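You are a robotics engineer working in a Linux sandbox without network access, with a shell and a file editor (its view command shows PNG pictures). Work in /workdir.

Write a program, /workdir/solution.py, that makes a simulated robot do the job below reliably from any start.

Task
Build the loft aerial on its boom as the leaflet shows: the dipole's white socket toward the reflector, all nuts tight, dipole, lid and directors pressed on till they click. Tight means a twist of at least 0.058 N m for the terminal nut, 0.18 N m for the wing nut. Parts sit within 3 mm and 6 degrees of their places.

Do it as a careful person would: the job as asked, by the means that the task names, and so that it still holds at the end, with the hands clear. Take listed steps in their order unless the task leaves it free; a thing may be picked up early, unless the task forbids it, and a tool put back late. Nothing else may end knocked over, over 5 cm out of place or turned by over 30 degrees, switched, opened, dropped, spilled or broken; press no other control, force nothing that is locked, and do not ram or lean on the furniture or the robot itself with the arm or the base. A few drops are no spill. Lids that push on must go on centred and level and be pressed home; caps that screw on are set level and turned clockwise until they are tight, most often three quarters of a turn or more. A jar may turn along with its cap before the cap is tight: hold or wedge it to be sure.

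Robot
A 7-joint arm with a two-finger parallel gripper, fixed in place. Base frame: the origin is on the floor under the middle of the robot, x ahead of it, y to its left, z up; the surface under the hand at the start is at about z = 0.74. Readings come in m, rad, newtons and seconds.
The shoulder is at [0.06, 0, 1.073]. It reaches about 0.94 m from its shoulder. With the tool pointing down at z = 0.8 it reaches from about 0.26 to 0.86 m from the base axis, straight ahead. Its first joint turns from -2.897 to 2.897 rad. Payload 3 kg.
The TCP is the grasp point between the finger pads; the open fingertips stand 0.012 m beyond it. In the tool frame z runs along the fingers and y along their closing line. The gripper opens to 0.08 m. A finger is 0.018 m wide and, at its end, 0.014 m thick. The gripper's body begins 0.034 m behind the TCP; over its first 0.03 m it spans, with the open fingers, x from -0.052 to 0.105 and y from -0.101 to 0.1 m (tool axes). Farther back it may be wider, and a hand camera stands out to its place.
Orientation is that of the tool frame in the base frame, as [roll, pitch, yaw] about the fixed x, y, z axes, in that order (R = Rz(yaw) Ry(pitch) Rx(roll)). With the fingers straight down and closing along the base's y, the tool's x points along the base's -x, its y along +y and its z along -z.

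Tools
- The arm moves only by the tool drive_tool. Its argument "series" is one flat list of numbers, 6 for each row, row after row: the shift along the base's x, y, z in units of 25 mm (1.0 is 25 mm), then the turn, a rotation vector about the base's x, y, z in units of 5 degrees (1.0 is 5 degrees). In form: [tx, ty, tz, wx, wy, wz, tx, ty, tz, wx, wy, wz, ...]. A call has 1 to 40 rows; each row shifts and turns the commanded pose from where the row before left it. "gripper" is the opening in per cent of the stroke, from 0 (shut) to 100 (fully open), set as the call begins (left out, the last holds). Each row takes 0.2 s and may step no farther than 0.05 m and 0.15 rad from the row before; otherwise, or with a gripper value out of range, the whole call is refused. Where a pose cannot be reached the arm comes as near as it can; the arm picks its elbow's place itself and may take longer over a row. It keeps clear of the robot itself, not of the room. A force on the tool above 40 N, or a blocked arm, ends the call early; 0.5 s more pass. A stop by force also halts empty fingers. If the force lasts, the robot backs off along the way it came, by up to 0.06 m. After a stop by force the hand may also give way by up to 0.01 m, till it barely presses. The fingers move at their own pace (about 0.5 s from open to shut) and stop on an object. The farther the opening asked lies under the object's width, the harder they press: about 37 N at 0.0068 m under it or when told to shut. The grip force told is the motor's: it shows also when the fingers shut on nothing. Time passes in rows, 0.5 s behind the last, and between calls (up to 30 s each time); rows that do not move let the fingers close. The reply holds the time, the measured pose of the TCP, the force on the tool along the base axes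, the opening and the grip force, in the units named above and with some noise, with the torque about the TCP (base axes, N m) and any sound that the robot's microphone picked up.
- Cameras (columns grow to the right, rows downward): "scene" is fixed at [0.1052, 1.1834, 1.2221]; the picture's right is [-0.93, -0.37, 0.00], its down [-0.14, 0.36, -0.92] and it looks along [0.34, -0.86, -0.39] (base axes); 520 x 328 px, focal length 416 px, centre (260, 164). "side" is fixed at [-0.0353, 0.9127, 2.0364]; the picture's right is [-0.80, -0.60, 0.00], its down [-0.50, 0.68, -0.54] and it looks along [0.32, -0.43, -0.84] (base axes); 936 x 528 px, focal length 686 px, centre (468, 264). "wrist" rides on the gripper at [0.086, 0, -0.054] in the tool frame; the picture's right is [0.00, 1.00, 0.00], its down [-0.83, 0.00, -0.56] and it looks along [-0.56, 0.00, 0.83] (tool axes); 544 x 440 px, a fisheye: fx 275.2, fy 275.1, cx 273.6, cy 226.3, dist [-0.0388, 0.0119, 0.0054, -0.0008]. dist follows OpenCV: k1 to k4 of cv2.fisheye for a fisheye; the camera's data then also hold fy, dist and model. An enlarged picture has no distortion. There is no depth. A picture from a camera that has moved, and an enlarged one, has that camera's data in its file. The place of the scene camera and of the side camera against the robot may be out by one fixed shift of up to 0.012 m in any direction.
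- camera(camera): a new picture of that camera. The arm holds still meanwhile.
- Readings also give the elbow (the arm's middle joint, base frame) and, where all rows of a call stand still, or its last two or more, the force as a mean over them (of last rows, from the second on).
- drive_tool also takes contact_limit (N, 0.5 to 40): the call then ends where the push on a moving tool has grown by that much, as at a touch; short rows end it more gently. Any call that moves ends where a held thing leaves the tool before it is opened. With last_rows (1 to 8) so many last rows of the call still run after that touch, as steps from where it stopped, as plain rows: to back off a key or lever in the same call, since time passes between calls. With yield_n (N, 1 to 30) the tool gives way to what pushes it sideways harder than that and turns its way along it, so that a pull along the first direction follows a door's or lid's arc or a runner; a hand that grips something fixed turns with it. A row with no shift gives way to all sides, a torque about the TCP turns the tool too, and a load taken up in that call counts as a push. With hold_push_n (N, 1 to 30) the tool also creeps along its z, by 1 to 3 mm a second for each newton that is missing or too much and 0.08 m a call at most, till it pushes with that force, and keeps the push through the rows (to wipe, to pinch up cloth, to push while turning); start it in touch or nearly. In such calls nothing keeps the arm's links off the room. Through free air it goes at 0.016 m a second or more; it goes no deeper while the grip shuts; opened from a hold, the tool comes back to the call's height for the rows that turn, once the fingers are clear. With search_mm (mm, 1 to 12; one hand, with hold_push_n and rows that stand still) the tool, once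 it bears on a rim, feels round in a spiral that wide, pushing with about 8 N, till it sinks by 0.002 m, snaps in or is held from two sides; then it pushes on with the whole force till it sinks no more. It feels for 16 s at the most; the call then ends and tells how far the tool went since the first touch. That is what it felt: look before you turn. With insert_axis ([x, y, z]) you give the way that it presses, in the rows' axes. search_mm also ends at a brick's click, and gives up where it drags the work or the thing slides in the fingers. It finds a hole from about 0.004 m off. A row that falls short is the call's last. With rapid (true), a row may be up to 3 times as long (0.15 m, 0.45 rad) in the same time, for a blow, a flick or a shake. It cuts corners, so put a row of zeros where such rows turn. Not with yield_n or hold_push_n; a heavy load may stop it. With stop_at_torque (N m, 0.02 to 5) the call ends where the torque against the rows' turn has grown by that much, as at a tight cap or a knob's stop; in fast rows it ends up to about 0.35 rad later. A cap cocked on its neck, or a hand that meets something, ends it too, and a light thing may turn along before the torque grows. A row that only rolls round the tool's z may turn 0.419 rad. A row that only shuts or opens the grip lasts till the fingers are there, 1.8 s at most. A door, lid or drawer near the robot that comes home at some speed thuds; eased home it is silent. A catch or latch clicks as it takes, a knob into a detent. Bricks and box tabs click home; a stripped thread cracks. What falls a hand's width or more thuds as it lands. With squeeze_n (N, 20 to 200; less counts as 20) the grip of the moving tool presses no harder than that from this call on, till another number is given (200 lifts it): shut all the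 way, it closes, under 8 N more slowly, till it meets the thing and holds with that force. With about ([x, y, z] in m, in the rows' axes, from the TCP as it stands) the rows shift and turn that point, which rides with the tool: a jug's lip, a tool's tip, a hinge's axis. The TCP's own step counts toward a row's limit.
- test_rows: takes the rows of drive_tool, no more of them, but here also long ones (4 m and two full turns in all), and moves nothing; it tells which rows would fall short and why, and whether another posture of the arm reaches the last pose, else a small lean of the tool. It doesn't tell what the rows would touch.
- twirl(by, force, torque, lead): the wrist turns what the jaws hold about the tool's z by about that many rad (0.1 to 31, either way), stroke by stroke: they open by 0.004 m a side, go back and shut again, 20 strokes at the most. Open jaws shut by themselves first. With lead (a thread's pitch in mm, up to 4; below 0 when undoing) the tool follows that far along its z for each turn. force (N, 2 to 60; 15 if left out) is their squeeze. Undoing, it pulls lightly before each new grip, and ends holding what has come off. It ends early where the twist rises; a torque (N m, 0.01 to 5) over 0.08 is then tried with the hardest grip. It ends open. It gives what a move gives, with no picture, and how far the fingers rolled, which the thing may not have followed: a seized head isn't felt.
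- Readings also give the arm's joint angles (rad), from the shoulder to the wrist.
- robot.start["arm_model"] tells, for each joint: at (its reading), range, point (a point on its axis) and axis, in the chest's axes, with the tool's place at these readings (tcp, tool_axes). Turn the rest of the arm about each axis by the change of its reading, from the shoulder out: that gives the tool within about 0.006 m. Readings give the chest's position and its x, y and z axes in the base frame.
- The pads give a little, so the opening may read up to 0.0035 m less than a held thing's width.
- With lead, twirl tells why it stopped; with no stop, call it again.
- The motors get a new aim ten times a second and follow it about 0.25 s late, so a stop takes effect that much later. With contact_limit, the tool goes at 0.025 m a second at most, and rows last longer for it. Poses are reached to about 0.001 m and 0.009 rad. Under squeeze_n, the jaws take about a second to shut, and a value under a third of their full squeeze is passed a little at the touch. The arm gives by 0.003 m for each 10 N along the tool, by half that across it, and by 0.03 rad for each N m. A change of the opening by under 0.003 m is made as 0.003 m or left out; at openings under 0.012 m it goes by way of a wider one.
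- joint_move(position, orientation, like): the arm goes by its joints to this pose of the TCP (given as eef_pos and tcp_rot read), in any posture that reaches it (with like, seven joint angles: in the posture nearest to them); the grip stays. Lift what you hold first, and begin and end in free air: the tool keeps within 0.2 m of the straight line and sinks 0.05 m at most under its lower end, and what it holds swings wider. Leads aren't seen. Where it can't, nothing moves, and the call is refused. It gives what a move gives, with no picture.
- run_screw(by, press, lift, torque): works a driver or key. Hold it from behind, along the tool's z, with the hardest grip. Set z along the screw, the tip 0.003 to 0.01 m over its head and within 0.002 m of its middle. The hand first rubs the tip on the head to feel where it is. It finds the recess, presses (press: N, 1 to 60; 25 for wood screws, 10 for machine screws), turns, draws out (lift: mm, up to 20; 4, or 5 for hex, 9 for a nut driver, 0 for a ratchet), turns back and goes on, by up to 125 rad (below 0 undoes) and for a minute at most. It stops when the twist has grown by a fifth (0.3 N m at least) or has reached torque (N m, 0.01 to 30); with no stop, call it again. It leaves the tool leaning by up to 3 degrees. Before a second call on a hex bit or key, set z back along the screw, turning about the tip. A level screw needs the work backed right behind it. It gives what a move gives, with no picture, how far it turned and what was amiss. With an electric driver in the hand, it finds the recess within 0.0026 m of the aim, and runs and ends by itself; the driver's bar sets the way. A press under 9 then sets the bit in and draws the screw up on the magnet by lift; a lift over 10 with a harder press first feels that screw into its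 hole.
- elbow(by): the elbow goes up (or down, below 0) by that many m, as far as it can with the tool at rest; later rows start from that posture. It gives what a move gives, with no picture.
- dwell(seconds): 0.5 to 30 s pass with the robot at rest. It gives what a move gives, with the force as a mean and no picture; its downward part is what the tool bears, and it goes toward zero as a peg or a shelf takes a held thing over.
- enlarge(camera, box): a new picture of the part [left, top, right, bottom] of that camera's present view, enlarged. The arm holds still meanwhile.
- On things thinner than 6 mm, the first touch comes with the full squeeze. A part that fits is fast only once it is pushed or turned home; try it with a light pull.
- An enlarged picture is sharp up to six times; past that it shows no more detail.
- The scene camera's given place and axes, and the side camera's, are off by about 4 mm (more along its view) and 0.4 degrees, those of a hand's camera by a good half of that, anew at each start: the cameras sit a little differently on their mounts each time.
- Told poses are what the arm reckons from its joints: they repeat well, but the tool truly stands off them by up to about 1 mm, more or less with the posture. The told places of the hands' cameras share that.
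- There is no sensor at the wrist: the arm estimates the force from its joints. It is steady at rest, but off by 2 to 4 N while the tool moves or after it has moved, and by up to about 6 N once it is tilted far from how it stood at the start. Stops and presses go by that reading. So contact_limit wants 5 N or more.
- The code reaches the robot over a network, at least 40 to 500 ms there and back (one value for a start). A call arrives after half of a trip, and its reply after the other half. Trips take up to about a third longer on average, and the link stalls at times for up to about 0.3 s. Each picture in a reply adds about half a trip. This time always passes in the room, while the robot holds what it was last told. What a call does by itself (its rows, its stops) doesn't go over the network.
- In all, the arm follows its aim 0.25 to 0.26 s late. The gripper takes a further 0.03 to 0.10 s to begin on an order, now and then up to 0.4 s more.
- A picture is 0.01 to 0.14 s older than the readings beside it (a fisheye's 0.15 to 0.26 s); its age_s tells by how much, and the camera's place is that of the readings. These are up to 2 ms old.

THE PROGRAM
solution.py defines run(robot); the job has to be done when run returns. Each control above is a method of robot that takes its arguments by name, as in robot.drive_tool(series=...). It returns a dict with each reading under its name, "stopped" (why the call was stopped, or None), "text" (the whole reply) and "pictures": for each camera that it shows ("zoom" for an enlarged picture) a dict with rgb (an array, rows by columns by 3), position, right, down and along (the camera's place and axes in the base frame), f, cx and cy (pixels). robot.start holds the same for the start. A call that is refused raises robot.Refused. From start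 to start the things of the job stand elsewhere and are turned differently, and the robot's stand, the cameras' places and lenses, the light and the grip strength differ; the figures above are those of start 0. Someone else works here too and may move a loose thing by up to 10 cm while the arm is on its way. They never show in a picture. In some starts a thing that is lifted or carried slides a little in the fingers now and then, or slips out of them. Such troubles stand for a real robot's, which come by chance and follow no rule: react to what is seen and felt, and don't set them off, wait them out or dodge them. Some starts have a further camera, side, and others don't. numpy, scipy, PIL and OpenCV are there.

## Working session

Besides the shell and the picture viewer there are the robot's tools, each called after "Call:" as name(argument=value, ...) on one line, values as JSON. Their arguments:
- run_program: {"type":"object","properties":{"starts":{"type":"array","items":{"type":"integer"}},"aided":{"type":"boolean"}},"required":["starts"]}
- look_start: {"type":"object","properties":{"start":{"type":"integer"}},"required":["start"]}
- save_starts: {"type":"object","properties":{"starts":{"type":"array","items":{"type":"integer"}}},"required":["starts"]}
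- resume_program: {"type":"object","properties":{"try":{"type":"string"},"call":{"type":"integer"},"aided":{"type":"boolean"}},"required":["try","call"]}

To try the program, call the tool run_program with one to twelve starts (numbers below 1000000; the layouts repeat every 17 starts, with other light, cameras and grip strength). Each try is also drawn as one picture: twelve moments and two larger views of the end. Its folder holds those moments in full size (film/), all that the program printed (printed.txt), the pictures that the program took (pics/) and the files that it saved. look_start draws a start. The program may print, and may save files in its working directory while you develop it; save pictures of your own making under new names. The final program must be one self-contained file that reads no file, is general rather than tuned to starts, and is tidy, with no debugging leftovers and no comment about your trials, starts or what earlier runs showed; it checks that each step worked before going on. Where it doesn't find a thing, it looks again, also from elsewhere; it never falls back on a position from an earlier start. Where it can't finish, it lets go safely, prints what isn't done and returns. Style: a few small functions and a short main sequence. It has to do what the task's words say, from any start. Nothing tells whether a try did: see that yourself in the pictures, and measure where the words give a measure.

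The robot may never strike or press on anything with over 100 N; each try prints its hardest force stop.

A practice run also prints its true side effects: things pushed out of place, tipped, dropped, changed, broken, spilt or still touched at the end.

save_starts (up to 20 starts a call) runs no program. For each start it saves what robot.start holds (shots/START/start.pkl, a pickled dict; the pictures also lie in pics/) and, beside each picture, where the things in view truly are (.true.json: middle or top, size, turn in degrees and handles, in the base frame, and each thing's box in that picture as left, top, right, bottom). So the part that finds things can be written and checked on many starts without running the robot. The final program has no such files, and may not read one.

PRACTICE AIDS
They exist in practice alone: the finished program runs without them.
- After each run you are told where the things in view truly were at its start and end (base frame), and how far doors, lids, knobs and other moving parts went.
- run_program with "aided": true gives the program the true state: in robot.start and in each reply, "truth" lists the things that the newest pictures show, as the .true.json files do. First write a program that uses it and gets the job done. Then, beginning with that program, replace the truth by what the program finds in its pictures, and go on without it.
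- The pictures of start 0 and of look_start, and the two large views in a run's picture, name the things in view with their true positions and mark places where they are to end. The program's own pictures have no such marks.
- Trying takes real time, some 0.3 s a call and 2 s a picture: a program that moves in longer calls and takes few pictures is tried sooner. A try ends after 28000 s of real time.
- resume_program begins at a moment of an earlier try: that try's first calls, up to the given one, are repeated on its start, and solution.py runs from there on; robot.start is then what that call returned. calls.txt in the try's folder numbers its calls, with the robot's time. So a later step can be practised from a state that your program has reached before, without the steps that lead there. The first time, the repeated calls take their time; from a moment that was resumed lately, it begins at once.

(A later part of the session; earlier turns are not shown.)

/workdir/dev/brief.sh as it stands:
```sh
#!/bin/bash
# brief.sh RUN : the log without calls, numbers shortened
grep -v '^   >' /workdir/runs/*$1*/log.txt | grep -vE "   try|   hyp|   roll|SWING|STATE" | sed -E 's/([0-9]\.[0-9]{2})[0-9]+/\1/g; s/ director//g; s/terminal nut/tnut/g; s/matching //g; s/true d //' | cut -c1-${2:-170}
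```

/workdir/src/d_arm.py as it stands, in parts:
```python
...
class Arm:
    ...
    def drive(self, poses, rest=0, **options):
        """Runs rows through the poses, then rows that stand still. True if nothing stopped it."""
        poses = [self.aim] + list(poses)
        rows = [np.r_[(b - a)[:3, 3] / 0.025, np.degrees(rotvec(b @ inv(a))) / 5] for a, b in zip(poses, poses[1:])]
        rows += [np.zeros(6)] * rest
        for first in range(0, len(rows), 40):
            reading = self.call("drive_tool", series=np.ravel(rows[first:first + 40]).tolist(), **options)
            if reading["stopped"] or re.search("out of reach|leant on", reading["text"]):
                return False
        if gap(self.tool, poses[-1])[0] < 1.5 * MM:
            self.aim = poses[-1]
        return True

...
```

```bash
cd /workdir; bash dev/brief.sh 050_start280 150 | sed -n '/STEP 1/,$p' | head -40; for s in 273 274 277; do echo == $s; grep -A22 "^DRAG" runs/050_start$s/log.txt | grep -E "DRAG|hold_push|contact_limit': 5|locate" | sed -E "s/([0-9]\.[0-9]{3})[0-9]+/\1/g; s/'insert_axis.*15\}//; s/drive_tool//" | cut -c1-150; done
```

```text
==== STEP 1 wing nut t 438.6
locate 36 wing nut as wing nut False q 0.76 sight 0.42 edges 0.92 moved 0.64 up 0.0 [[-2.6, -0.4, 0.4] tilt 90 yaw -84.0 vs -84.0]
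locate 37 dipole as dipole True q 0.94 sight 0.99 edges 0.74 moved 0.58 up 1.0 [[-2.2, -0.3, 0.5] tilt 0 yaw 141.0 vs 141.9]
PREP dipole hold 0 twist 0.0 margin 0.00 lean 0.0 0.0 to [-0.25, -0.05] tilt [0.0, 0.0]
standoff 38 0.80 [0.53, 0.62, 0.0] 0.49 [[-1.7, 0.3, 0.5] tilt 0 yaw 141.0 vs 141.4]
gripped 69.9 69.6 [-0.09, -0.22, 0.00]
down [-0.20, -0.73, 0.20]
locate 39 dipole as dipole True q 0.94 sight 0.99 edges 0.75 moved 1.51 up 1.0 [[-1.4, -0.6, 0.5] tilt 0 yaw 142.0 vs 141.9]
locate 40 wing nut as wing nut False q 0.75 sight 0.41 edges 0.89 moved 0.25 up 0.0 [[-2.9, -0.4, 0.4] tilt 90 yaw -84.0 vs -84.2]
PREP reflector hold 0 twist 0.0 margin 0.00 lean 0.0 0.0 to [0.09, 0.11] tilt [0.0, 0.0]
standoff 41 0.84 [0.05, 0.01, 0.0] 0.29 [[-1.3, 0.8, 0.5] tilt 0 yaw -45.0 vs -45.2]
gripped 2.0 2.0 [0.05, 0.03, 0.20]
down [-0.10, 1.20, 0.70]
locate 42 reflector as reflector True q 0.89 sight 0.99 edges 0.79 moved 0.92 up 1.0 [[-1.8, 0.8, 0.5] tilt 0 yaw 35.0 vs 35.2]
==== STEP 0 reflector t 538.6
locate 43 wing nut as wing nut True q 0.73 sight 0.99 edges 0.97 moved 1.11 up 0.0 [[-2.0, -1.1, 0.4] tilt 90 yaw -84.0 vs -85.2]
PREP wing nut hold 1 twist 0.0 margin 0.00 lean -52.0 34.0 to [-0.16, -0.09] tilt [90.0, 0.0]
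standoff 44 0.97 [-0.88, 1.14, 0.0] 1.40 [[-2.9, -0.1, 0.4] tilt 90 yaw -84.0 vs -83.8]
gripped 32.8 34.2 [0.34, 0.29, -0.02]
down [0.09, -0.09, 0.92]
locate 45 wing nut as wing nut True q 0.84 sight 0.99 edges 0.91 moved 0.49 up 1.0 [[-0.2, 0.5, 0.4] tilt 0 yaw -166.0 vs 14.3]
locate 46 reflector as reflector True q 0.91 sight 0.99 edges 0.78 moved 0.68 up 1.0 [[-1.2, 1.0, 0.5] tilt 0 yaw 35.0 vs 35.3]
MOUNT reflector hold 0 margin 0.00 q7 0.65
standoff 47 0.91 [-0.39, 0.16, 0.0] 0.07 [[-1.6, 1.1, 0.5] tilt 0 yaw 35.0 vs 35.3]
gripped 2.0 2.0 [0.06, 0.44, -0.09]
in hand 48 reflector 0.88 [-0.55, -0.31, -1.05] [0.21, 0.05, 0.32] [[0.2, 1.4, 1.8] tilt 0 yaw -46.0 vs -45.8] 
seat 0.95 [-0.68, -0.50, -0.28]
   where [-0.06, 0.23, 15.32]
   where [-0.20, 0.49, 1.12]
seated 49 reflector 0.93 [0.65, 0.42, 1.66] [-0.43, 0.45, -0.05] [[-1.4, 0.7, 0.5] tilt 0 yaw -45.0 vs -44.9]
==== STEP 1 wing nut t 640.6
locate 50 wing nut as wing nut True q 0.86 sight 0.99 edges 0.88 moved 0.13 up 1.0 [[-0.1, 0.4, 0.4] tilt 0 yaw -166.0 vs 14.3]
MOUNT wing nut hold 0 margin 0.00 q7 -0.96
standoff 51 0.84 [-1.22, -0.53, 0.0] 0.51 [[-1.3, -0.1, 0.4] tilt 0 yaw -166.0 vs 13.8]
gripped 13.2 13.8 [-0.29, -0.79, -0.99]
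in hand 52 wing nut 0.64 [-0.86, 0.72, -0.70] [0.07, -0.01, -0.44] [[-1.8, 1.6, 1.5] tilt 1 yaw 135.0 vs -44.5] 
seat 0.85 [-0.00, -0.11, -1.10]
   where [0.04, 0.10, 8.40]
   torque stop at 86.12
   torque stop at 78.50
== 273
DRAG lid [0.089, 0.066, 0.015] [0.125, 0.038, 0.0] [0.573, -0.333, -0.748] [1.020, 0.861, 0.002, 1.541, 0.706, 1.191, 1.249]
   > 1309.5  {'series': 11, 'contact_limit': 5} p [0.301, 0.592, 0.788] F [-1.1, -0.6, 2.9] Tz 0.01 w 0.0 25.9 stopped in row 11: the force on the too
   > 1311.6  {'series': 8, 'contact_limit': 15, 'hold_push_n': 8, 'insert_axis': [0, 0, -1]} p [0.318, 0.583, 0.788] F [-4.8, 1.7, 10.6] Tz -0.09 w 0.
   > 1313.8  {'series': 8, 'contact_limit': 15, 'hold_push_n': 8, 'insert_axis': [0, 0, -1]} p [0.340, 0.569, 0.786] F [-1.3, -1.0, 1.9] Tz 0.17 w 0.0
   > 1315.7  {'series': 7, 'contact_limit': 15, 'hold_push_n': 8, 'insert_axis': [0, 0, -1]} p [0.359, 0.561, 0.776] F [-1.9, -1.0, 0.9] Tz 0.06 w 0.0
locate 61 lid as lid False q 0.418 sight 0.945 edges 0.0 moved 47.178 up 1.0 [true d [9.9, 3.0, 0.5] tilt 0 yaw -177.0 vs 2.5]
DRAG lid [0.100, 0.069, 0.015] [0.094, 0.015, 0.0] [0.766, 0.0, -0.642] [0.911, 1.043, 0.080, 1.256, 0.621, 1.447, 0.694]
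   > 1377.0  {'series': 11, 'contact_limit': 5} p [0.321, 0.594, 0.784] F [-1.7, -2.0, 0.5] Tz -0.06 w 0.0 25.3 stopped in row 6: the force on the too
   > 1379.4  {'series': 9, 'contact_limit': 15, 'hold_push_n': 8, 'insert_axis': [0, 0, -1]} p [0.340, 0.579, 0.778] F [-2.7, -2.4, 0.6] Tz -0.11 w 0.
locate 67 lid as lid True q 0.790 sight 0.999 edges 0.941 moved 25.042 up 1.0 [true d [2.0, -0.7, 0.5] tilt 0 yaw -177.0 vs 2.6]
DRAG lid [0.100, 0.069, 0.015] [0.074, -0.004, 0.0] [0.766, 0.0, -0.642] [0.918, 1.095, 0.081, 1.154, 0.617, 1.484, 0.727]
   > 1415.0  {'series': 11, 'contact_limit': 5} p [0.325, 0.610, 0.784] F [-1.5, -0.6, 1.2] Tz 0.0 w 0.0 25.9 stopped in row 10: the force on the tool
   > 1417.3  {'series': 9, 'contact_limit': 15, 'hold_push_n': 8, 'insert_axis': [0, 0, -1]} p [0.339, 0.592, 0.778] F [-0.1, -1.1, 1.1] Tz 0.04 w 0.0
locate 69 lid as lid True q 0.968 sight 0.855 edges 1.0 moved 18.133 up 1.0 [true d [0.8, 0.9, 0.5] tilt 0 yaw -177.0 vs 2.8]
DRAG lid [0.108, 0.058, 0.015] [0.067, 0.006, 0.0] [0.766, 0.0, -0.642] [0.902, 0.998, 0.103, 1.353, 0.767, 1.258, 0.809]
   > 1451.7  {'series': 11, 'contact_limit': 5} p [0.323, 0.622, 0.784] F [-0.2, -0.8, 1.5] Tz -0.26 w 0.0 25.9 stopped in row 9: the force on the too
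   > 1453.8  {'series': 8, 'contact_limit': 15, 'hold_push_n': 8, 'insert_axis': [0, 0, -1]} p [0.341, 0.607, 0.779] F [0.1, 0.8, 3.9] Tz -0.02 w 0.0 
locate 71 lid as lid True q 0.915 sight 0.906 edges 1.0 moved 18.751 up 1.0 [true d [0.9, 0.9, 0.5] tilt 0 yaw -177.0 vs 2.6]
DRAG lid [0.116, 0.050, 0.015] [0.058, 0.014, 0.0] [0.766, 0.0, -0.642] [0.901, 1.014, 0.079, 1.302, 0.619, 1.437, 0.677]
   > 1489.7  {'series': 11, 'contact_limit': 5} p [0.322, 0.585, 0.784] F [1.0, -0.3, 1.9] Tz -0.15 w 0.0 25.5 stopped in row 8: the force on the tool
   > 1491.6  {'series': 7, 'contact_limit': 15, 'hold_push_n': 8, 'insert_axis': [0, 0, -1]} p [0.340, 0.573, 0.778] F [-1.4, -1.0, 2.3] Tz -0.26 w 0.
locate 73 lid as lid True q 0.714 sight 0.999 edges 0.883 moved 16.834 up 1.0 [true d [1.4, -0.5, 0.5] tilt 0 yaw -178.0 vs 2.3]
DRAG lid [0.124, 0.046, 0.015] [0.090, 0.058, 0.0] [0.342, -0.195, -0.919] [1.170, 0.73, -0.096, 1.758, 0.618, 0.862, 1.386]
   > 1523.6  {'series': 11, 'contact_limit': 5} p [0.310, 0.579, 0.786] F [-2.3, -2.0, 2.9] Tz 0.02 w 0.0 24.8 stopped in row 9: the force on the tool
   > 1525.7  {'series': 8, 'contact_limit': 15, 'hold_push_n': 8, 'insert_axis': [0, 0, -1]} p [0.330, 0.576, 0.786] F [-3.0, 0.9, 4.9] Tz -0.09 w 0.0
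   > 1527.9  {'series': 8, 'contact_limit': 15, 'hold_push_n': 8, 'insert_axis': [0, 0, -1]} p [0.345, 0.571, 0.777] F [-1.5, -1.9, -0.2] Tz 0.0 w 0.0
locate 75 lid as lid True q 0.927 sight 0.914 edges 1.0 moved 34.980 up 1.0 [true d [1.0, -0.2, 0.5] tilt 0 yaw -177.0 vs 2.5]
DRAG lid [0.125, 0.046, 0.015] [0.049, 0.058, 0.0] [0.342, -0.195, -0.919] [1.121, 0.759, -0.049, 1.687, 0.472, 0.962, 1.243]
   > 1558.2  {'series': 11, 'contact_limit': 5} p [0.313, 0.576, 0.786] F [-3.5, -0.9, 2.8] Tz 0.15 w 0.0 25.3 stopped in row 11: the force on the too
   > 1560.1  {'series': 7, 'contact_limit': 15, 'hold_push_n': 8, 'insert_axis': [0, 0, -1]} p [0.332, 0.576, 0.781] F [-1.8, -0.7, 0.9] Tz 0.12 w 0.0
   > 1562.1  {'series': 7, 'contact_limit': 15, 'hold_push_n': 8, 'insert_axis': [0, 0, -1]} p [0.353, 0.578, 0.773] F [-0.4, -1.2, 3.9] Tz -0.01 w 0.
locate 77 lid as lid True q 0.884 sight 0.999 edges 1.0 moved 37.141 up 1.0 [true d [0.8, -0.1, 0.5] tilt 0 yaw -177.0 vs 2.5]
DRAG lid [0.125, 0.049, 0.015] [0.009, 0.095, 0.0] [-0.0, -0.207, -0.978] [1.508, 0.748, -0.406, 1.787, 0.453, 0.903, 1.632]
   > 1599.3  {'series': 11, 'contact_limit': 5} p [0.306, 0.554, 0.784] F [0.8, 0.0, 2.7] Tz 0.22 w 0.0 26.1 stopped in row 9: the force on the tool c
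   > 1601.4  {'series': 8, 'contact_limit': 15, 'hold_push_n': 8, 'insert_axis': [0, 0, -1]} p [0.325, 0.570, 0.783] F [-4.7, -3.1, 7.8] Tz 0.16 w 0.0
   > 1603.8  {'series': 8, 'contact_limit': 15, 'hold_push_n': 8, 'insert_axis': [0, 0, -1]} p [0.343, 0.584, 0.784] F [-2.2, -0.6, 4.3] Tz -0.07 w 0.
locate 79 lid as lid True q 0.780 sight 0.999 edges 0.966 moved 5.765 up 1.0 [true d [0.6, -0.6, 0.5] tilt 0 yaw -176.0 vs 3.6]
== 274
DRAG lid [0.023, 0.122, 0.015] [0.151, 0.002, 0.0] [0.342, 0.382, -0.858] [1.067, 1.182, 0.087, 0.933, 0.449, 1.248, 0.206]
   > 1336.2  {'series': 11, 'contact_limit': 5} p [0.312, 0.708, 0.788] F [1.4, 0.1, 2.0] Tz -0.11 w 0.0 29.2 stopped in row 11: the force on the tool
   > 1338.4  {'series': 8, 'contact_limit': 15, 'hold_push_n': 8, 'insert_axis': [0, 0, -1]} p [0.328, 0.692, 0.784] F [0.4, 0.8, 4.6] Tz 0.0 w 0.0 29
   > 1340.6  {'series': 8, 'contact_limit': 15, 'hold_push_n': 8, 'insert_axis': [0, 0, -1]} p [0.345, 0.678, 0.781] F [2.3, 1.9, 4.8] Tz 0.05 w 0.0 2
locate 65 lid as lid True q 0.792 sight 0.998 edges 0.799 moved 16.271 up 0.0 [true d [0.5, 0.0, 0.2] tilt 90 yaw 139.0 vs -41.1]
== 277
DRAG matching board [0.153, 0.059, 0.006] [0.041, 0.005, 0.0] [0.342, -0.382, -0.858] [1.094, 0.873, -0.069, 1.509, 0.389, 1.235, 1.267]
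   > 700.7  {'series': 11, 'contact_limit': 5} p [0.325, 0.554, 0.772] F [-3.0, 0.1, -0.1] Tz 0.03 w 0.0 27.0 stopped in row 8: the force on the tool 
   > 702.8  {'series': 8, 'contact_limit': 15, 'hold_push_n': 8, 'insert_axis': [0, 0, -1]} p [0.340, 0.543, 0.772] F [-5.2, 2.8, 7.5] Tz 0.09 w 0.0 2
   > 705.0  {'series': 8, 'contact_limit': 15, 'hold_push_n': 8, 'insert_axis': [0, 0, -1]} p [0.359, 0.527, 0.772] F [-3.2, 4.1, 6.7] Tz 0.01 w 0.0 2
locate 44 matching board as matching board True q 0.953 sight 0.999 edges 1.0 moved 0.997 up 1.0 [true d [1.2, 0.9, 0.2] tilt 0 yaw -15.0 vs 164.8]
```

```bash
cd /workdir && cat dev/final.sh; bash dev/final.sh; wc -l solution.py; awk 'length>120' solution.py | wc -l; grep -n "log(\|check(\|VIEWS\|TRUTH\|truth\|open(" solution.py | head; python - <<'E'
import ast,sys,builtins
src=open('/workdir/solution.py').read(); t=ast.parse(src)
names=[n.id for n in ast.walk(t) if isinstance(n,ast.Name) and isinstance(n.ctx,ast.Load)]+[n.attr for n in ast.walk(t) if isinstance(n,ast.Attribute)]
defs=[n.name for n in ast.walk(t) if isinstance(n,(ast.FunctionDef,ast.ClassDef))]
tops=[x.id for n in t.body if isinstance(n,ast.Assign) for tg in n.targets for x in ast.walk(tg) if isinstance(x,ast.Name)]
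print('unused',[d for d in defs+tops if d not in names and not d.startswith('__')])
stored={n.id for n in ast.walk(t) if isinstance(n,ast.Name) and isinstance(n.ctx,ast.Store)}|set(defs)|{a.arg for n in ast.walk(t) if isinstance(n,ast.arguments) for a in n.args+n.kwonlyargs+[x for x in (n.vararg,n.kwarg) if x]}|{(a.asname or a.name) for n in ast.walk(t) if isinstance(n,(ast.Import,ast.ImportFrom)) for a in n.names}|{n.name for n in ast.walk(t) if isinstance(n,ast.ExceptHandler)}
print('undefined',{n.id for n in ast.walk(t) if isinstance(n,ast.Name) and n.id not in stored and not hasattr(builtins,n.id)})
print(len(defs),'defs; longest',sorted(((n.end_lineno-n.lineno+1,n.name) for n in ast.walk(t) if isinstance(n,ast.FunctionDef)),reverse=True)[:8])
E
cp solution.py tmp/final_051.py; rm -rf tmp/src_051; cp -r src tmp/src_051
```

```text
#!/bin/bash
# final.sh : builds the tidy solution.py (no log lines)
cd /workdir
cat src/[a-y]_*.py | grep -vE '^\s*(if .*: )?log\(' > solution.py
python3 -m py_compile solution.py && wc -l solution.py
grep -nE '\blog\(|check\(|VIEWS' solution.py | grep -v 'np.log'
python3 -m pyflakes solution.py 2>/dev/null
2070 solution.py
2070 solution.py
0
366:    red, green, blue = np.moveaxis(np.log(rgb + 8) - np.log(table_colour + 8), -1, 0)
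899:    grey = np.log(view.smooth.min(2) + 10)
unused ['KINDS']
undefined set()
216 defs; longest [(31, 'search'), (31, 'guess_poses'), (29, 'places'), (26, 'plan_preparation'), (26, 'locate'), (25, 'calibrate'), (24, 'turns_to'), (23, 'notice')]
```

```bash
cd /workdir && grep -ln "KINDS" dev/*.py src/*.py; sed -i '/^KINDS = /d' src/b_models.py; echo "KINDS = (REFLECTOR, WING_NUT, DIPOLE, BOARD, TERMINAL_NUT, LID, LONG, MEDIUM, SHORT)" >> dev/tools.py; bash dev/final.sh; cp solution.py tmp/final_051.py; rm -rf tmp/src_051; cp -r src tmp/src_051; python -c "import solution; print('imports')"
```

```text
dev/t_loc.py
dev/t_p4.py
dev/t_so.py
src/b_models.py
2069 solution.py
imports
```

Call:
run_program(starts=[298,299,300,301,302,303,304,305,306,307,308,309])

```text
start 298: the program ran to its end; ended at 2419 s after 979 calls; force stops 1, the hardest at 40 N; side effects: none; picture: runs/051_start298/film.png
truly, at the start (base frame, m): matching board middle [0.592, 0.094, 0.747], turned -68.0 degrees; reflector screen middle [0.474, 0.564, 0.785], turned -90.0 degrees; long director middle [0.516, -0.318, 0.75], turned -151.0 degrees; long director middle [0.657, -0.25, 0.75], turned -9.0 degrees; medium director middle [0.407, -0.268, 0.754], turned 6.0 degrees; medium director middle [0.592, -0.117, 0.75], turned -86.0 degrees; short director middle [0.59, -0.012, 0.75], turned 150.0 degrees; short director middle [0.608, -0.224, 0.754], turned 1.0 degrees; short director middle [0.409, -0.102, 0.75], turned -29.0 degrees; folded dipole middle [0.582, 0.383, 0.758], turned -161.0 degrees; terminal nut middle [0.442, 0.3, 0.747], turned 23.0 degrees; terminal nut middle [0.337, -0.079, 0.747], turned 84.0 degrees; junction lid middle [0.451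, 0.097, 0.755], turned -108.0 degrees; wing nut middle [0.349, 0.25, 0.747], turned -9.0 degrees
truly, at the end (base frame, m): matching board middle [0.52, 0.235, 0.844], turned -91.0 degrees; reflector screen middle [0.52, 0.328, 0.825], turned -90.0 degrees; long director middle [0.52, 0.125, 0.823], turned -90.0 degrees; long director middle [0.52, 0.175, 0.823], turned -90.0 degrees; medium director middle [0.52, 0.075, 0.823], turned 90.0 degrees; medium director middle [0.52, 0.025, 0.823], turned -90.0 degrees; short director middle [0.52, -0.125, 0.823], turned -90.0 degrees; short director middle [0.52, -0.075, 0.823], turned -90.0 degrees; short director middle [0.52, -0.025, 0.823], turned -90.0 degrees; folded dipole middle [0.52, 0.228, 0.827], turned 90.0 degrees; terminal nut middle [0.501, 0.235, 0.848], turned 163.0 degrees; terminal nut middle [0.539, 0.235, 0.848], turned 109.0 degrees; junction lid middle [0.52, 0.235, 0.849], turned 89.0 degrees; wing nut middle [0.52, 0.315, 0.832], turned -122.0 degrees; aerial leaflet middle [0.785, 0.082, 0.873], turned -91.0 degrees
The aerial is built.

start 299: the program ran to its end; ended at 2591 s after 1248 calls; force stops 0; side effects: none; picture: runs/051_start299/film.png
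truly, at the start (base frame, m): matching board middle [0.398, 0.57, 0.747], turned -17.0 degrees; reflector screen middle [-0.06, 0.82, 0.785], turned 115.0 degrees; long director middle [0.505, 0.169, 0.754], turned 25.0 degrees; long director middle [0.753, 0.382, 0.75], turned 149.0 degrees; medium director middle [0.452, 0.026, 0.75], turned -123.0 degrees; medium director middle [0.499, 0.281, 0.754], turned 46.0 degrees; short director middle [0.451, 0.464, 0.75], turned -40.0 degrees; short director middle [0.592, 0.265, 0.754], turned 43.0 degrees; short director middle [0.278, 0.253, 0.75], turned 102.0 degrees; folded dipole middle [0.052, 0.691, 0.758], turned 122.0 degrees; terminal nut middle [0.332, 0.145, 0.747], turned 129.0 degrees; terminal nut middle [0.291, 0.39, 0.747], turned 115.0 degrees; junction lid middle [0.266, 0.604, 0.755], turned 129.0 degrees; wing nut middle [0.249, 0.438, 0.747], turned 111.0 degrees
truly, at the end (base frame, m): matching board middle [0.166, 0.569, 0.843], turned 135.0 degrees; reflector screen middle [0.1, 0.635, 0.825], turned -45.0 degrees; long director middle [0.209, 0.527, 0.823], turned -45.0 degrees; long director middle [0.244, 0.491, 0.823], turned -45.0 degrees; medium director middle [0.315, 0.421, 0.823], turned 135.0 degrees; medium director middle [0.279, 0.456, 0.824], turned 135.0 degrees; short director middle [0.421, 0.315, 0.823], turned 134.0 degrees; short director middle [0.35, 0.385, 0.823], turned -45.0 degrees; short director middle [0.385, 0.35, 0.823], turned 134.0 degrees; folded dipole middle [0.161, 0.574, 0.826], turned -45.0 degrees; terminal nut middle [0.153, 0.556, 0.847], turned -116.0 degrees; terminal nut middle [0.18, 0.583, 0.847], turned -128.0 degrees; junction lid middle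 [0.166, 0.569, 0.847], turned 135.0 degrees; wing nut middle [0.11, 0.626, 0.832], turned 62.0 degrees; aerial leaflet middle [0.51, 0.684, 0.873], turned -43.0 degrees
Starting again: the grip on the wing nut missed.
Starting again: the lid did not come up with the hand.
Starting again: the wing nut has shifted in the fingers.
Starting again: a move fell short (stopped in row 4: the held thing left the tool).
Starting again: a move fell short (stopped in row 9: the held thing left the tool).
Starting again: a move fell short (stopped in row 35: the held thing left the tool).
The aerial is built.

start 300: the program ran to its end; ended at 1636 s after 695 calls; force stops 0; side effects: none; picture: runs/051_start300/film.png
truly, at the start (base frame, m): matching board middle [0.382, -0.485, 0.747], turned 139.0 degrees; reflector screen middle [0.361, 0.279, 0.785], turned -134.0 degrees; long director middle [0.477, -0.572, 0.754], turned 4.0 degrees; long director middle [0.662, -0.618, 0.75], turned -93.0 degrees; medium director middle [0.302, -0.52, 0.754], turned -5.0 degrees; medium director middle [0.531, -0.506, 0.75], turned 180.0 degrees; short director middle [0.387, -0.625, 0.75], turned -140.0 degrees; short director middle [0.363, -0.303, 0.75], turned -66.0 degrees; short director middle [0.647, -0.4, 0.75], turned 118.0 degrees; folded dipole middle [0.495, -0.089, 0.758], turned 164.0 degrees; terminal nut middle [0.515, -0.259, 0.747], turned 132.0 degrees; terminal nut middle [0.402, -0.409, 0.747], turned -128.0 degrees; junction lid middle [0.605, -0.256, 0.755], turned -10.0 degrees; wing nut middle [0.335, 0.013, 0.747], turned -111.0 degrees
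truly, at the end (base frame, m): 
Starting again: a move fell short (stopped in row 5: the held thing left the tool).
Starting again: a move fell short (stopped in row 7: the held thing left the tool).
Starting again: a move fell short (stopped in row 16: the held thing left the tool).
Starting again: a move fell short (stopped in row 4: the held thing left the tool).
Starting again: the hand cannot get at the matching board.
Starting again: the hand cannot get at the matching board.
Starting again: the hand cannot get at the matching board.
Starting again: the hand cannot get at the matching board.
Starting again: the hand cannot get at the matching board.
Starting again: the hand cannot get at the matching board.
Starting again: the hand cannot get at the matching board.
Starting again: the hand cannot get at the matching board.
Starting again: the hand cannot get at the matching board.
Starting again: the hand cannot get at the matching board.
Starting again: the hand cannot get at the matching board.
Starting again: the hand cannot get at the matching board.
Starting again: the hand cannot get at the matching board.
Starting again: the hand cannot get at the matching board.
Starting again: the hand cannot get at the matching board.
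Starting again: the hand cannot get at the matching board.
Starting again: the hand cannot get at the matching board.
Starting again: the hand cannot get at the matching board.
Starting again: the hand cannot get at the matching board.
Stopped: the matching board could not be mounted. Not mounted: matching board, terminal nut, terminal nut, lid, red director, red director, yellow director, yellow director, blue director, blue director, blue director.

start 301: the program ran to its end; ended at 2158 s after 983 calls; force stops 0; side effects: none; picture: runs/051_start301/film.png
truly, at the start (base frame, m): matching board middle [0.463, 0.367, 0.747], turned -83.0 degrees; reflector screen middle [0.132, 0.756, 0.785], turned 149.0 degrees; long director middle [0.559, -0.088, 0.75], turned -136.0 degrees; long director middle [0.787, 0.227, 0.75], turned -13.0 degrees; medium director middle [0.593, 0.106, 0.75], turned -135.0 degrees; medium director middle [0.655, 0.117, 0.754], turned 51.0 degrees; short director middle [0.589, 0.322, 0.75], turned -82.0 degrees; short director middle [0.714, 0.137, 0.75], turned -140.0 degrees; short director middle [0.5, 0.08, 0.754], turned 36.0 degrees; folded dipole middle [0.165, 0.598, 0.758], turned -44.0 degrees; terminal nut middle [0.466, 0.039, 0.747], turned 59.0 degrees; terminal nut middle [0.393, 0.204, 0.747], turned -77.0 degrees; junction lid middle [0.182, 0.337, 0.755], turned 21.0 degrees; wing nut middle [0.319, 0.386, 0.747], turned -31.0 degrees; aerial leaflet middle [0.575, 0.614, 0.873], turned -40.0 degrees
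truly, at the end (base frame, m): matching board middle [0.308, 0.428, 0.843], turned -45.0 degrees; reflector screen middle [0.241, 0.494, 0.825], turned -45.0 degrees; long director middle [0.35, 0.386, 0.823], turned 135.0 degrees; long director middle [0.385, 0.35, 0.823], turned 135.0 degrees; medium director middle [0.456, 0.279, 0.823], turned -45.0 degrees; medium director middle [0.421, 0.315, 0.823], turned -45.0 degrees; short director middle [0.562, 0.173, 0.823], turned -45.0 degrees; short director middle [0.527, 0.209, 0.823], turned -45.0 degrees; short director middle [0.491, 0.244, 0.823], turned -45.0 degrees; folded dipole middle [0.302, 0.433, 0.826], turned -45.0 degrees; terminal nut middle [0.294, 0.415, 0.847], turned 162.0 degrees; terminal nut middle [0.321, 0.441, 0.847], turned -31.0 degrees; junction lid middle [0.307, 0.428, 0.847], turned 134.0 degrees; wing nut middle [0.251, 0.484, 0.832], turned 85.0 degrees
The aerial is built.

start 302: the program ran to its end; ended at 2618 s after 1125 calls; force stops 0; side effects: none; picture: runs/051_start302/film.png
truly, at the start (base frame, m): matching board middle [0.64, 0.139, 0.747], turned -116.0 degrees; reflector screen middle [0.721, 0.631, 0.785], turned 112.0 degrees; long director middle [0.656, 0.012, 0.75], turned 34.0 degrees; long director middle [0.891, -0.323, 0.75], turned 162.0 degrees; medium director middle [0.553, -0.255, 0.75], turned -176.0 degrees; medium director middle [0.786, -0.307, 0.75], turned -157.0 degrees; short director middle [0.605, -0.19, 0.754], turned 0.0 degrees; short director middle [0.781, 0.118, 0.75], turned -158.0 degrees; short director middle [0.721, -0.12, 0.75], turned -106.0 degrees; folded dipole middle [0.714, 0.447, 0.758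], turned 81.0 degrees; terminal nut middle [0.818, 0.244, 0.747], turned -174.0 degrees; terminal nut middle [0.674, -0.233, 0.747], turned -171.0 degrees; junction lid middle [0.611, 0.252, 0.755], turned 147.0 degrees; wing nut middle [0.536, 0.28, 0.747], turned -10.0 degrees
truly, at the end (base frame, m): matching board middle [0.72, 0.285, 0.843], turned 90.0 degrees; reflector screen middle [0.72, 0.378, 0.825], turned -90.0 degrees; long director middle [0.665, -0.37, 0.75], turned 74.0 degrees; long director middle [0.917, -0.332, 0.75], turned 165.0 degrees; medium director middle [0.553, -0.255, 0.75], turned -176.0 degrees; medium director middle [0.626, 0.492, 0.754], turned -138.0 degrees; short director middle [0.605, -0.19, 0.754], turned 0.0 degrees; short director middle [0.645, -0.19, 0.75], turned -178.0 degrees; short director middle [0.825, -0.17, 0.754], turned -106.0 degrees; folded dipole middle [0.72, 0.292, 0.826], turned -90.0 degrees; terminal nut middle [0.762, 0.185, 0.747], turned -40.0 degrees; terminal nut middle [0.619, -0.088, 0.747], turned 9.0 degrees; junction lid middle [0.725, -0.27, 0.755], turned -133.0 degrees; wing nut middle [0.72, 0.365, 0.832], turned 47.0 degrees; aerial leaflet middle [0.997, 0.045, 0.873], turned -101.0 degrees
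he hand cannot get at the red director.
Starting again: the hand cannot get at the red director.
Starting again: the hand cannot get at the red director.
Starting again: the hand cannot get at the red director.
Starting again: the hand cannot get at the red director.
Starting again: the hand cannot get at the red director.
Starting again: a move fell short (stopped in row 31: the held thing left the tool).
Starting again: a move fell short (stopped in row 19: the held thing left the tool).
Starting again: the hand cannot get at the red director.
Starting again: the hand cannot get at the red director.
Starting again: the hand cannot get at the red director.
Starting again: the hand cannot get at the red director.
Starting again: the matching board did not come up with the hand.
Starting again: the hand cannot get at the red director.
Starting again: the hand cannot get at the red director.
Starting again: the hand cannot get at the red director.
Starting again: the hand cannot get at the red director.
Starting again: a move fell short (stopped in row 19: the held thing left the tool).
Starting again: the hand cannot get at the terminal nut.
Starting again: the hand cannot get at the terminal nut.
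Starting again: the hand cannot get at the terminal nut.
Starting again: the hand cannot get at the terminal nut.
Starting again: the hand cannot get at the terminal nut.
Starting again: the hand cannot get at the terminal nut.
Starting again: the hand cannot get at the terminal nut.
Starting again: the hand cannot get at the terminal nut.
Starting again: the hand cannot get at the terminal nut.
Starting again: the hand cannot get at the terminal nut.
Starting again: the hand cannot get at the terminal nut.
Starting again: the hand cannot get at the terminal nut.
Starting again: the hand cannot get at the terminal nut.
Starting again: the hand cannot get at the terminal nut.
Starting again: the hand cannot get at the terminal nut.
Starting again: the hand cannot get at the terminal nut.
Starting again: the hand cannot get at the terminal nut.
Starting again: the hand cannot get at the terminal nut.
Starting again: the hand cannot get at the terminal nut.
Starting again: the hand cannot get at the terminal nut.
Starting again: the hand cannot get at the terminal nut.
Stopped: the terminal nut could not be mounted. Not mounted: terminal nut, terminal nut, lid, red director, red director, yellow director, yellow director, blue director, blue director, blue director.

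start 303: the program ran to its end; ended at 2630 s after 1050 calls; force stops 0; side effects: none; picture: runs/051_start303/film.png
truly, at the start (base frame, m): matching board middle [0.236, 0.313, 0.747], turned 111.0 degrees; reflector screen middle [0.097, 0.819, 0.785], turned 140.0 degrees; long director middle [0.541, 0.189, 0.75], turned -170.0 degrees; long director middle [0.737, 0.386, 0.75], turned -82.0 degrees; medium director middle [0.478, 0.088, 0.75], turned 55.0 degrees; medium director middle [0.517, 0.356, 0.75], turned 40.0 degrees; short director middle [0.381, 0.29, 0.75], turned -145.0 degrees; short director middle [0.632, 0.238, 0.75], turned -130.0 degrees; short director middle [0.631, 0.435, 0.75], turned -50.0 degrees; folded dipole middle [0.39, 0.605, 0.758], turned 52.0 degrees; terminal nut middle [0.312, 0.359, 0.747], turned -59.0 degrees; terminal nut middle [0.368, 0.227, 0.747], turned -41.0 degrees; junction lid middle [0.188, 0.438, 0.755], turned -132.0 degrees; wing nut middle [0.296, 0.469, 0.747], turned 89.0 degrees
truly, at the end (base frame, m): matching board middle [0.237, 0.569, 0.843], turned 135.0 degrees; reflector screen middle [0.171, 0.635, 0.825], turned -45.0 degrees; long director middle [0.279, 0.527, 0.823], turned -45.0 degrees; long director middle [0.315, 0.491, 0.823], turned 134.0 degrees; medium director middle [0.385, 0.421, 0.823], turned 135.0 degrees; medium director middle [0.35, 0.456, 0.823], turned 135.0 degrees; short director middle [0.456, 0.35, 0.823], turned -45.0 degrees; short director middle [0.421, 0.385, 0.823], turned 134.0 degrees; short director middle [0.491, 0.315, 0.823], turned -45.0 degrees; folded dipole middle [0.232, 0.574, 0.826], turned -45.0 degrees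; terminal nut middle [0.25, 0.583, 0.847], turned 62.0 degrees; terminal nut middle [0.223, 0.556, 0.847], turned -3.0 degrees; junction lid middle [0.237, 0.569, 0.847], turned -45.0 degrees; wing nut middle [0.18, 0.626, 0.832], turned 84.0 degrees; aerial leaflet middle [0.543, 0.724, 0.873], turned -41.0 degrees
Starting again: the wing nut has shifted in the fingers.
Starting again: a move fell short (stopped in row 6: the held thing left the tool).
The aerial is built.

start 304: the program ran to its end; ended at 2170 s after 1027 calls; force stops 0; side effects: none; picture: runs/051_start304/film.png
truly, at the start (base frame, m): matching board middle [0.66, 0.248, 0.747], turned -177.0 degrees; reflector screen middle [0.496, 0.706, 0.785], turned -79.0 degrees; long director middle [0.541, -0.131, 0.754], turned -5.0 degrees; long director middle [0.879, -0.109, 0.75], turned -159.0 degrees; medium director middle [0.408, -0.118, 0.75], turned 11.0 degrees; medium director middle [0.749, -0.192, 0.75], turned -147.0 degrees; short director middle [0.481, -0.087, 0.75], turned 175.0 degrees; short director middle [0.734, -0.024, 0.754], turned -1.0 degrees; short director middle [0.645, 0.06, 0.75], turned 127.0 degrees; folded dipole middle [0.667, 0.49, 0.758], turned 147.0 degrees; terminal nut middle [0.492, 0.035, 0.747], turned 96.0 degrees; terminal nut middle [0.598, -0.109, 0.747], turned 160.0 degrees; junction lid middle [0.527, 0.178, 0.755], turned 22.0 degrees; wing nut middle [0.437, 0.398, 0.747], turned -22.0 degrees
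truly, at the end (base frame, m): matching board middle [0.57, 0.385, 0.843], turned -90.0 degrees; reflector screen middle [0.57, 0.478, 0.825], turned -90.0 degrees; long director middle [0.57, 0.275, 0.823], turned -90.0 degrees; long director middle [0.57, 0.325, 0.823], turned 90.0 degrees; medium director middle [0.57, 0.225, 0.823], turned -91.0 degrees; medium director middle [0.57, 0.175, 0.823], turned 90.0 degrees; short director middle [0.57, 0.125, 0.823], turned 90.0 degrees; short director middle [0.57, 0.025, 0.823], turned -90.0 degrees; short director middle [0.57, 0.075, 0.823], turned 89.0 degrees; folded dipole middle [0.57, 0.392, 0.826], turned -90.0 degrees; terminal nut middle [0.551, 0.385, 0.847], turned 9.0 degrees; terminal nut middle [0.589, 0.385, 0.847], turned -114.0 degrees; junction lid middle [0.57, 0.385, 0.847], turned -90.0 degrees; wing nut middle [0.57, 0.465, 0.832], turned -136.0 degrees
Starting again: a move fell short (stopped in row 16: the held thing left the tool).
Starting again: the blue director is not where it was.
The aerial is built.

start 305: the program ran to its end; ended at 2365 s after 1142 calls; force stops 1, the hardest at 40 N; side effects: none; picture: runs/051_start305/film.png
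truly, at the start (base frame, m): matching board middle [0.469, 0.365, 0.747], turned 56.0 degrees; reflector screen middle [0.451, 0.73, 0.785], turned 94.0 degrees; long director middle [0.396, -0.098, 0.754], turned -10.0 degrees; long director middle [0.65, -0.082, 0.75], turned -80.0 degrees; medium director middle [0.466, -0.183, 0.75], turned -175.0 degrees; medium director middle [0.489, 0.046, 0.75], turned -174.0 degrees; short director middle [0.354, 0.295, 0.75], turned 109.0 degrees; short director middle [0.57, 0.12, 0.75], turned -7.0 degrees; short director middle [0.285, -0.133, 0.75], turned -96.0 degrees; folded dipole middle [0.469, 0.591, 0.758], turned -85.0 degrees; terminal nut middle [0.276, 0.036, 0.747], turned -79.0 degrees; terminal nut middle [0.369, 0.16, 0.747], turned 170.0 degrees; junction lid middle [0.476, 0.277, 0.755], turned -74.0 degrees; wing nut middle [0.252, 0.385, 0.747], turned 32.0 degrees; aerial leaflet middle [0.734, 0.29, 0.873], turned -93.0 degrees
truly, at the end (base frame, m): matching board middle [0.42, 0.386, 0.843], turned 90.0 degrees; reflector screen middle [0.42, 0.478, 0.825], turned -90.0 degrees; long director middle [0.42, 0.325, 0.823], turned -90.0 degrees; long director middle [0.42, 0.275, 0.823], turned 90.0 degrees; medium director middle [0.42, 0.175, 0.823], turned 89.0 degrees; medium director middle [0.42, 0.225, 0.823], turned 90.0 degrees; short director middle [0.42, 0.125, 0.823], turned -90.0 degrees; short director middle [0.42, 0.025, 0.823], turned -91.0 degrees; short director middle [0.42, 0.075, 0.823], turned -90.0 degrees; folded dipole middle [0.42, 0.392, 0.826], turned -90.0 degrees; terminal nut middle [0.401, 0.385, 0.847], turned 150.0 degrees; terminal nut middle [0.439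, 0.385, 0.847], turned 4.0 degrees; junction lid middle [0.42, 0.385, 0.847], turned -90.0 degrees; wing nut middle [0.42, 0.465, 0.832], turned -111.0 degrees; aerial leaflet middle [0.734, 0.29, 0.873], turned -93.0 degrees
Starting again: there is no clear way for the hand.
Starting again: there is no clear way for the hand.
The aerial is built.

start 306: the program ran to its end; ended at 2485 s after 1113 calls; force stops 0; side effects: none; picture: runs/051_start306/film.png
truly, at the start (base frame, m): matching board middle [0.544, 0.032, 0.747], turned -45.0 degrees; reflector screen middle [0.462, 0.713, 0.785], turned -107.0 degrees; long director middle [0.391, -0.052, 0.75], turned -16.0 degrees; long director middle [0.733, 0.018, 0.75], turned -90.0 degrees; medium director middle [0.249, -0.042, 0.75], turned 173.0 degrees; medium director middle [0.459, -0.124, 0.754], turned 1.0 degrees; short director middle [0.302, -0.142, 0.754], turned -3.0 degrees; short director middle [0.607, -0.085, 0.754], turned -7.0 degrees; short director middle [0.317, 0.117, 0.75], turned 36.0 degrees; folded dipole middle [0.399, 0.481, 0.758], turned -28.0 degrees; terminal nut middle [0.5, 0.134, 0.747], turned 5.0 degrees; terminal nut middle [0.459, 0.262, 0.747], turned 123.0 degrees; junction lid middle [0.312, 0.272, 0.755], turned -29.0 degrees; wing nut middle [0.534, 0.407, 0.747], turned -113.0 degrees
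truly, at the end (base frame, m): matching board middle [0.421, 0.385, 0.843], turned -90.0 degrees; reflector screen middle [0.42, 0.478, 0.825], turned -90.0 degrees; long director middle [0.42, 0.275, 0.823], turned 90.0 degrees; long director middle [0.42, 0.325, 0.823], turned -90.0 degrees; medium director middle [0.42, 0.175, 0.823], turned -90.0 degrees; medium director middle [0.42, 0.225, 0.823], turned -90.0 degrees; short director middle [0.42, 0.125, 0.823], turned -90.0 degrees; short director middle [0.42, 0.075, 0.823], turned 90.0 degrees; short director middle [0.42, 0.025, 0.823], turned -90.0 degrees; folded dipole middle [0.42, 0.392, 0.826], turned -90.0 degrees; terminal nut middle [0.401, 0.385, 0.847], turned -4.0 degrees; terminal nut middle [0.439, 0.385, 0.847], turned -120.0 degrees; junction lid middle [0.42, 0.385, 0.847], turned -90.0 degrees; wing nut middle [0.42, 0.465, 0.832], turned -137.0 degrees; aerial leaflet middle [0.687, 0.34, 0.873], turned -95.0 degrees
Starting again: the lid is not where it was.
The aerial is built.

start 307: the program ran to its end; ended at 2652 s after 1238 calls; force stops 0; side effects: none; picture: runs/051_start307/film.png
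truly, at the start (base frame, m): matching board middle [0.354, 0.51, 0.747], turned -43.0 degrees; reflector screen middle [0.107, 0.833, 0.785], turned 136.0 degrees; long director middle [0.54, 0.386, 0.75], turned 156.0 degrees; long director middle [0.695, 0.307, 0.754], turned 51.0 degrees; medium director middle [0.559, 0.245, 0.75], turned -46.0 degrees; medium director middle [0.702, 0.45, 0.75], turned -142.0 degrees; short director middle [0.468, 0.114, 0.754], turned 60.0 degrees; short director middle [0.63, 0.173, 0.75], turned 62.0 degrees; short director middle [0.296, 0.388, 0.75], turned -90.0 degrees; folded dipole middle [0.166, 0.715, 0.758], turned 126.0 degrees; terminal nut middle [0.378, 0.212, 0.747], turned -96.0 degrees; terminal nut middle [0.289, 0.267, 0.747], turned 10.0 degrees; junction lid middle [0.29, 0.61, 0.755], turned -176.0 degrees; wing nut middle [0.101, 0.451, 0.747], turned 52.0 degrees
truly, at the end (base frame, m): matching board middle [0.237, 0.57, 0.843], turned -46.0 degrees; reflector screen middle [0.171, 0.635, 0.825], turned -45.0 degrees; long director middle [0.279, 0.527, 0.823], turned -45.0 degrees; long director middle [0.315, 0.491, 0.823], turned 135.0 degrees; medium director middle [0.35, 0.456, 0.823], turned 135.0 degrees; medium director middle [0.385, 0.421, 0.823], turned 135.0 degrees; short director middle [0.421, 0.385, 0.823], turned 135.0 degrees; short director middle [0.456, 0.35, 0.823], turned 135.0 degrees; short director middle [0.491, 0.315, 0.823], turned -45.0 degrees; folded dipole middle [0.232, 0.574, 0.826], turned -46.0 degrees; terminal nut middle [0.223, 0.556, 0.847], turned -134.0 degrees; terminal nut middle [0.25, 0.582, 0.847], turned 35.0 degrees; junction lid middle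 [0.237, 0.569, 0.847], turned -46.0 degrees; wing nut middle [0.18, 0.626, 0.832], turned -88.0 degrees; aerial leaflet middle [0.524, 0.722, 0.873], turned -45.0 degrees
Starting again: the lid is not where it was.
Starting again: a move fell short (stopped in row 5: the held thing left the tool).
Starting again: the wing nut has shifted in the fingers.
Starting again: a move fell short (stopped in row 6: the held thing left the tool).
Starting again: a move fell short (stopped in row 33: the held thing left the tool).
Starting again: a move fell short (stopped in row 23: the held thing left the tool).
Starting again: a move fell short (stopped in row 4: the held thing left the tool).
Starting again: the blue director did not come up with the hand.
The aerial is built.

start 308: the program ran to its end; ended at 3573 s after 1550 calls; force stops 0; side effects: none; picture: runs/051_start308/film.png
truly, at the start (base frame, m): matching board middle [0.417, 0.592, 0.747], turned -107.0 degrees; reflector screen middle [-0.066, 0.815, 0.785], turned 142.0 degrees; long director middle [0.293, 0.369, 0.75], turned -114.0 degrees; long director middle [0.632, 0.354, 0.75], turned 51.0 degrees; medium director middle [0.477, 0.302, 0.75], turned -40.0 degrees; medium director middle [0.633, 0.241, 0.754], turned 48.0 degrees; short director middle [0.534, 0.179, 0.75], turned -124.0 degrees; short director middle [0.645, 0.288, 0.754], turned 45.0 degrees; short director middle [0.781, 0.497, 0.75], turned 86.0 degrees; folded dipole middle [0.149, 0.757, 0.758], turned 138.0 degrees; terminal nut middle [0.404, 0.477, 0.747], turned -133.0 degrees; terminal nut middle [0.455, 0.45, 0.747], turned 93.0 degrees; junction lid middle [0.284, 0.696, 0.755],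 turned 132.0 degrees; wing nut middle [0.153, 0.41, 0.747], turned 161.0 degrees
truly, at the end (base frame, m): matching board middle [0.238, 0.57, 0.843], turned 135.0 degrees; reflector screen middle [0.171, 0.635, 0.825], turned -45.0 degrees; long director middle [0.315, 0.491, 0.823], turned 135.0 degrees; long director middle [0.279, 0.527, 0.823], turned -46.0 degrees; medium director middle [0.35, 0.456, 0.823], turned -45.0 degrees; medium director middle [0.385, 0.421, 0.823], turned -45.0 degrees; short director middle [0.534, 0.179, 0.75], turned -124.0 degrees; short director middle [0.645, 0.288, 0.754], turned 45.0 degrees; short director middle [0.803, 0.596, 0.75], turned -178.0 degrees; folded dipole middle [0.232, 0.574, 0.826], turned -45.0 degrees; terminal nut middle [0.25, 0.583, 0.847], turned -123.0 degrees; terminal nut middle [0.224, 0.556, 0.847], turned -124.0 degrees; junction lid middle [0.237, 0.569, 0.847], turned -45.0 degrees; wing nut middle [0.18, 0.626, 0.832], turned 84.0 degrees; aerial leaflet middle [0.54, 0.72, 0.873], turned -34.0 degrees
irector.
Starting again: the hand cannot get at the blue director.
Starting again: the hand cannot get at the blue director.
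Starting again: the hand cannot get at the blue director.
Starting again: the hand cannot get at the blue director.
Starting again: the hand cannot get at the blue director.
Starting again: the hand cannot get at the blue director.
Starting again: the hand cannot get at the blue director.
Starting again: the hand cannot get at the blue director.
Starting again: the red director did not come up with the hand.
Starting again: the hand cannot get at the blue director.
Starting again: the hand cannot get at the blue director.
Starting again: the hand cannot get at the blue director.
Starting again: the hand cannot get at the blue director.
Starting again: the hand cannot get at the blue director.
Starting again: the hand cannot get at the blue director.
Starting again: the hand cannot get at the blue director.
Starting again: the hand cannot get at the blue director.
Starting again: the hand cannot get at the blue director.
Starting again: the hand cannot get at the blue director.
Starting again: the hand cannot get at the blue director.
Starting again: the hand cannot get at the blue director.
Starting again: the hand cannot get at the blue director.
Starting again: the hand cannot get at the blue director.
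Starting again: the hand cannot get at the blue director.
Starting again: the hand cannot get at the blue director.
Starting again: the hand cannot get at the blue director.
Starting again: the hand cannot get at the blue director.
Starting again: the hand cannot get at the blue director.
Starting again: the hand cannot get at the blue director.
Starting again: the hand cannot get at the blue director.
Starting again: the hand cannot get at the blue director.
Starting again: the hand cannot get at the blue director.
Starting again: the hand cannot get at the blue director.
Starting again: the hand cannot get at the blue director.
Starting again: the hand cannot get at the blue director.
Starting again: the hand cannot get at the blue director.
Starting again: the hand cannot get at the blue director.
Starting again: the hand cannot get at the blue director.
Starting again: the hand cannot get at the blue director.
Starting again: the hand cannot get at the blue director.
Starting again: the hand cannot get at the blue director.
Stopped: the blue director could not be mounted. Not mounted: blue director, blue director, blue director.

start 309: the program ran to its end; ended at 2401 s after 1084 calls; force stops 0; side effects: none; picture: runs/051_start309/film.png
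truly, at the start (base frame, m): matching board middle [0.37, 0.529, 0.747], turned 139.0 degrees; reflector screen middle [0.081, 0.827, 0.785], turned -63.0 degrees; long director middle [0.624, 0.08, 0.75], turned -135.0 degrees; long director middle [0.722, 0.407, 0.75], turned -5.0 degrees; medium director middle [0.454, 0.193, 0.75], turned -41.0 degrees; medium director middle [0.709, 0.246, 0.75], turned -141.0 degrees; short director middle [0.264, 0.304, 0.75], turned -83.0 degrees; short director middle [0.494, 0.408, 0.75], turned -108.0 degrees; short director middle [0.597, -0.012, 0.75], turned -147.0 degrees; folded dipole middle [0.079, 0.606, 0.758], turned -61.0 degrees; terminal nut middle [0.127, 0.458, 0.747], turned -92.0 degrees; terminal nut middle [0.531, 0.053, 0.747], turned 140.0 degrees; junction lid middle [0.214, 0.403, 0.755], turned 146.0 degrees; wing nut middle [0.35, 0.63, 0.747], turned -87.0 degrees; aerial leaflet middle [0.528, 0.653, 0.873], turned -48.0 degrees
truly, at the end (base frame, m): matching board middle [0.238, 0.499, 0.843], turned 135.0 degrees; reflector screen middle [0.171, 0.564, 0.825], turned -45.0 degrees; long director middle [0.279, 0.456, 0.823], turned 134.0 degrees; long director middle [0.315, 0.421, 0.823], turned 135.0 degrees; medium director middle [0.35, 0.385, 0.823], turned -45.0 degrees; medium director middle [0.385, 0.35, 0.823], turned -45.0 degrees; short director middle [0.491, 0.244, 0.823], turned 135.0 degrees; short director middle [0.421, 0.315, 0.823], turned -45.0 degrees; short director middle [0.456, 0.279, 0.823], turned -45.0 degrees; folded dipole middle [0.232, 0.503, 0.826], turned -45.0 degrees; terminal nut middle [0.223, 0.485, 0.847], turned -79.0 degrees; terminal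 nut middle [0.25, 0.512, 0.847], turned 31.0 degrees; junction lid middle [0.237, 0.499, 0.847], turned -45.0 degrees; wing nut middle [0.18, 0.555, 0.832], turned 94.0 degrees; aerial leaflet middle [0.528, 0.653, 0.873], turned -48.0 degrees
Starting again: the reflector is not where it was.
The aerial is built.
```

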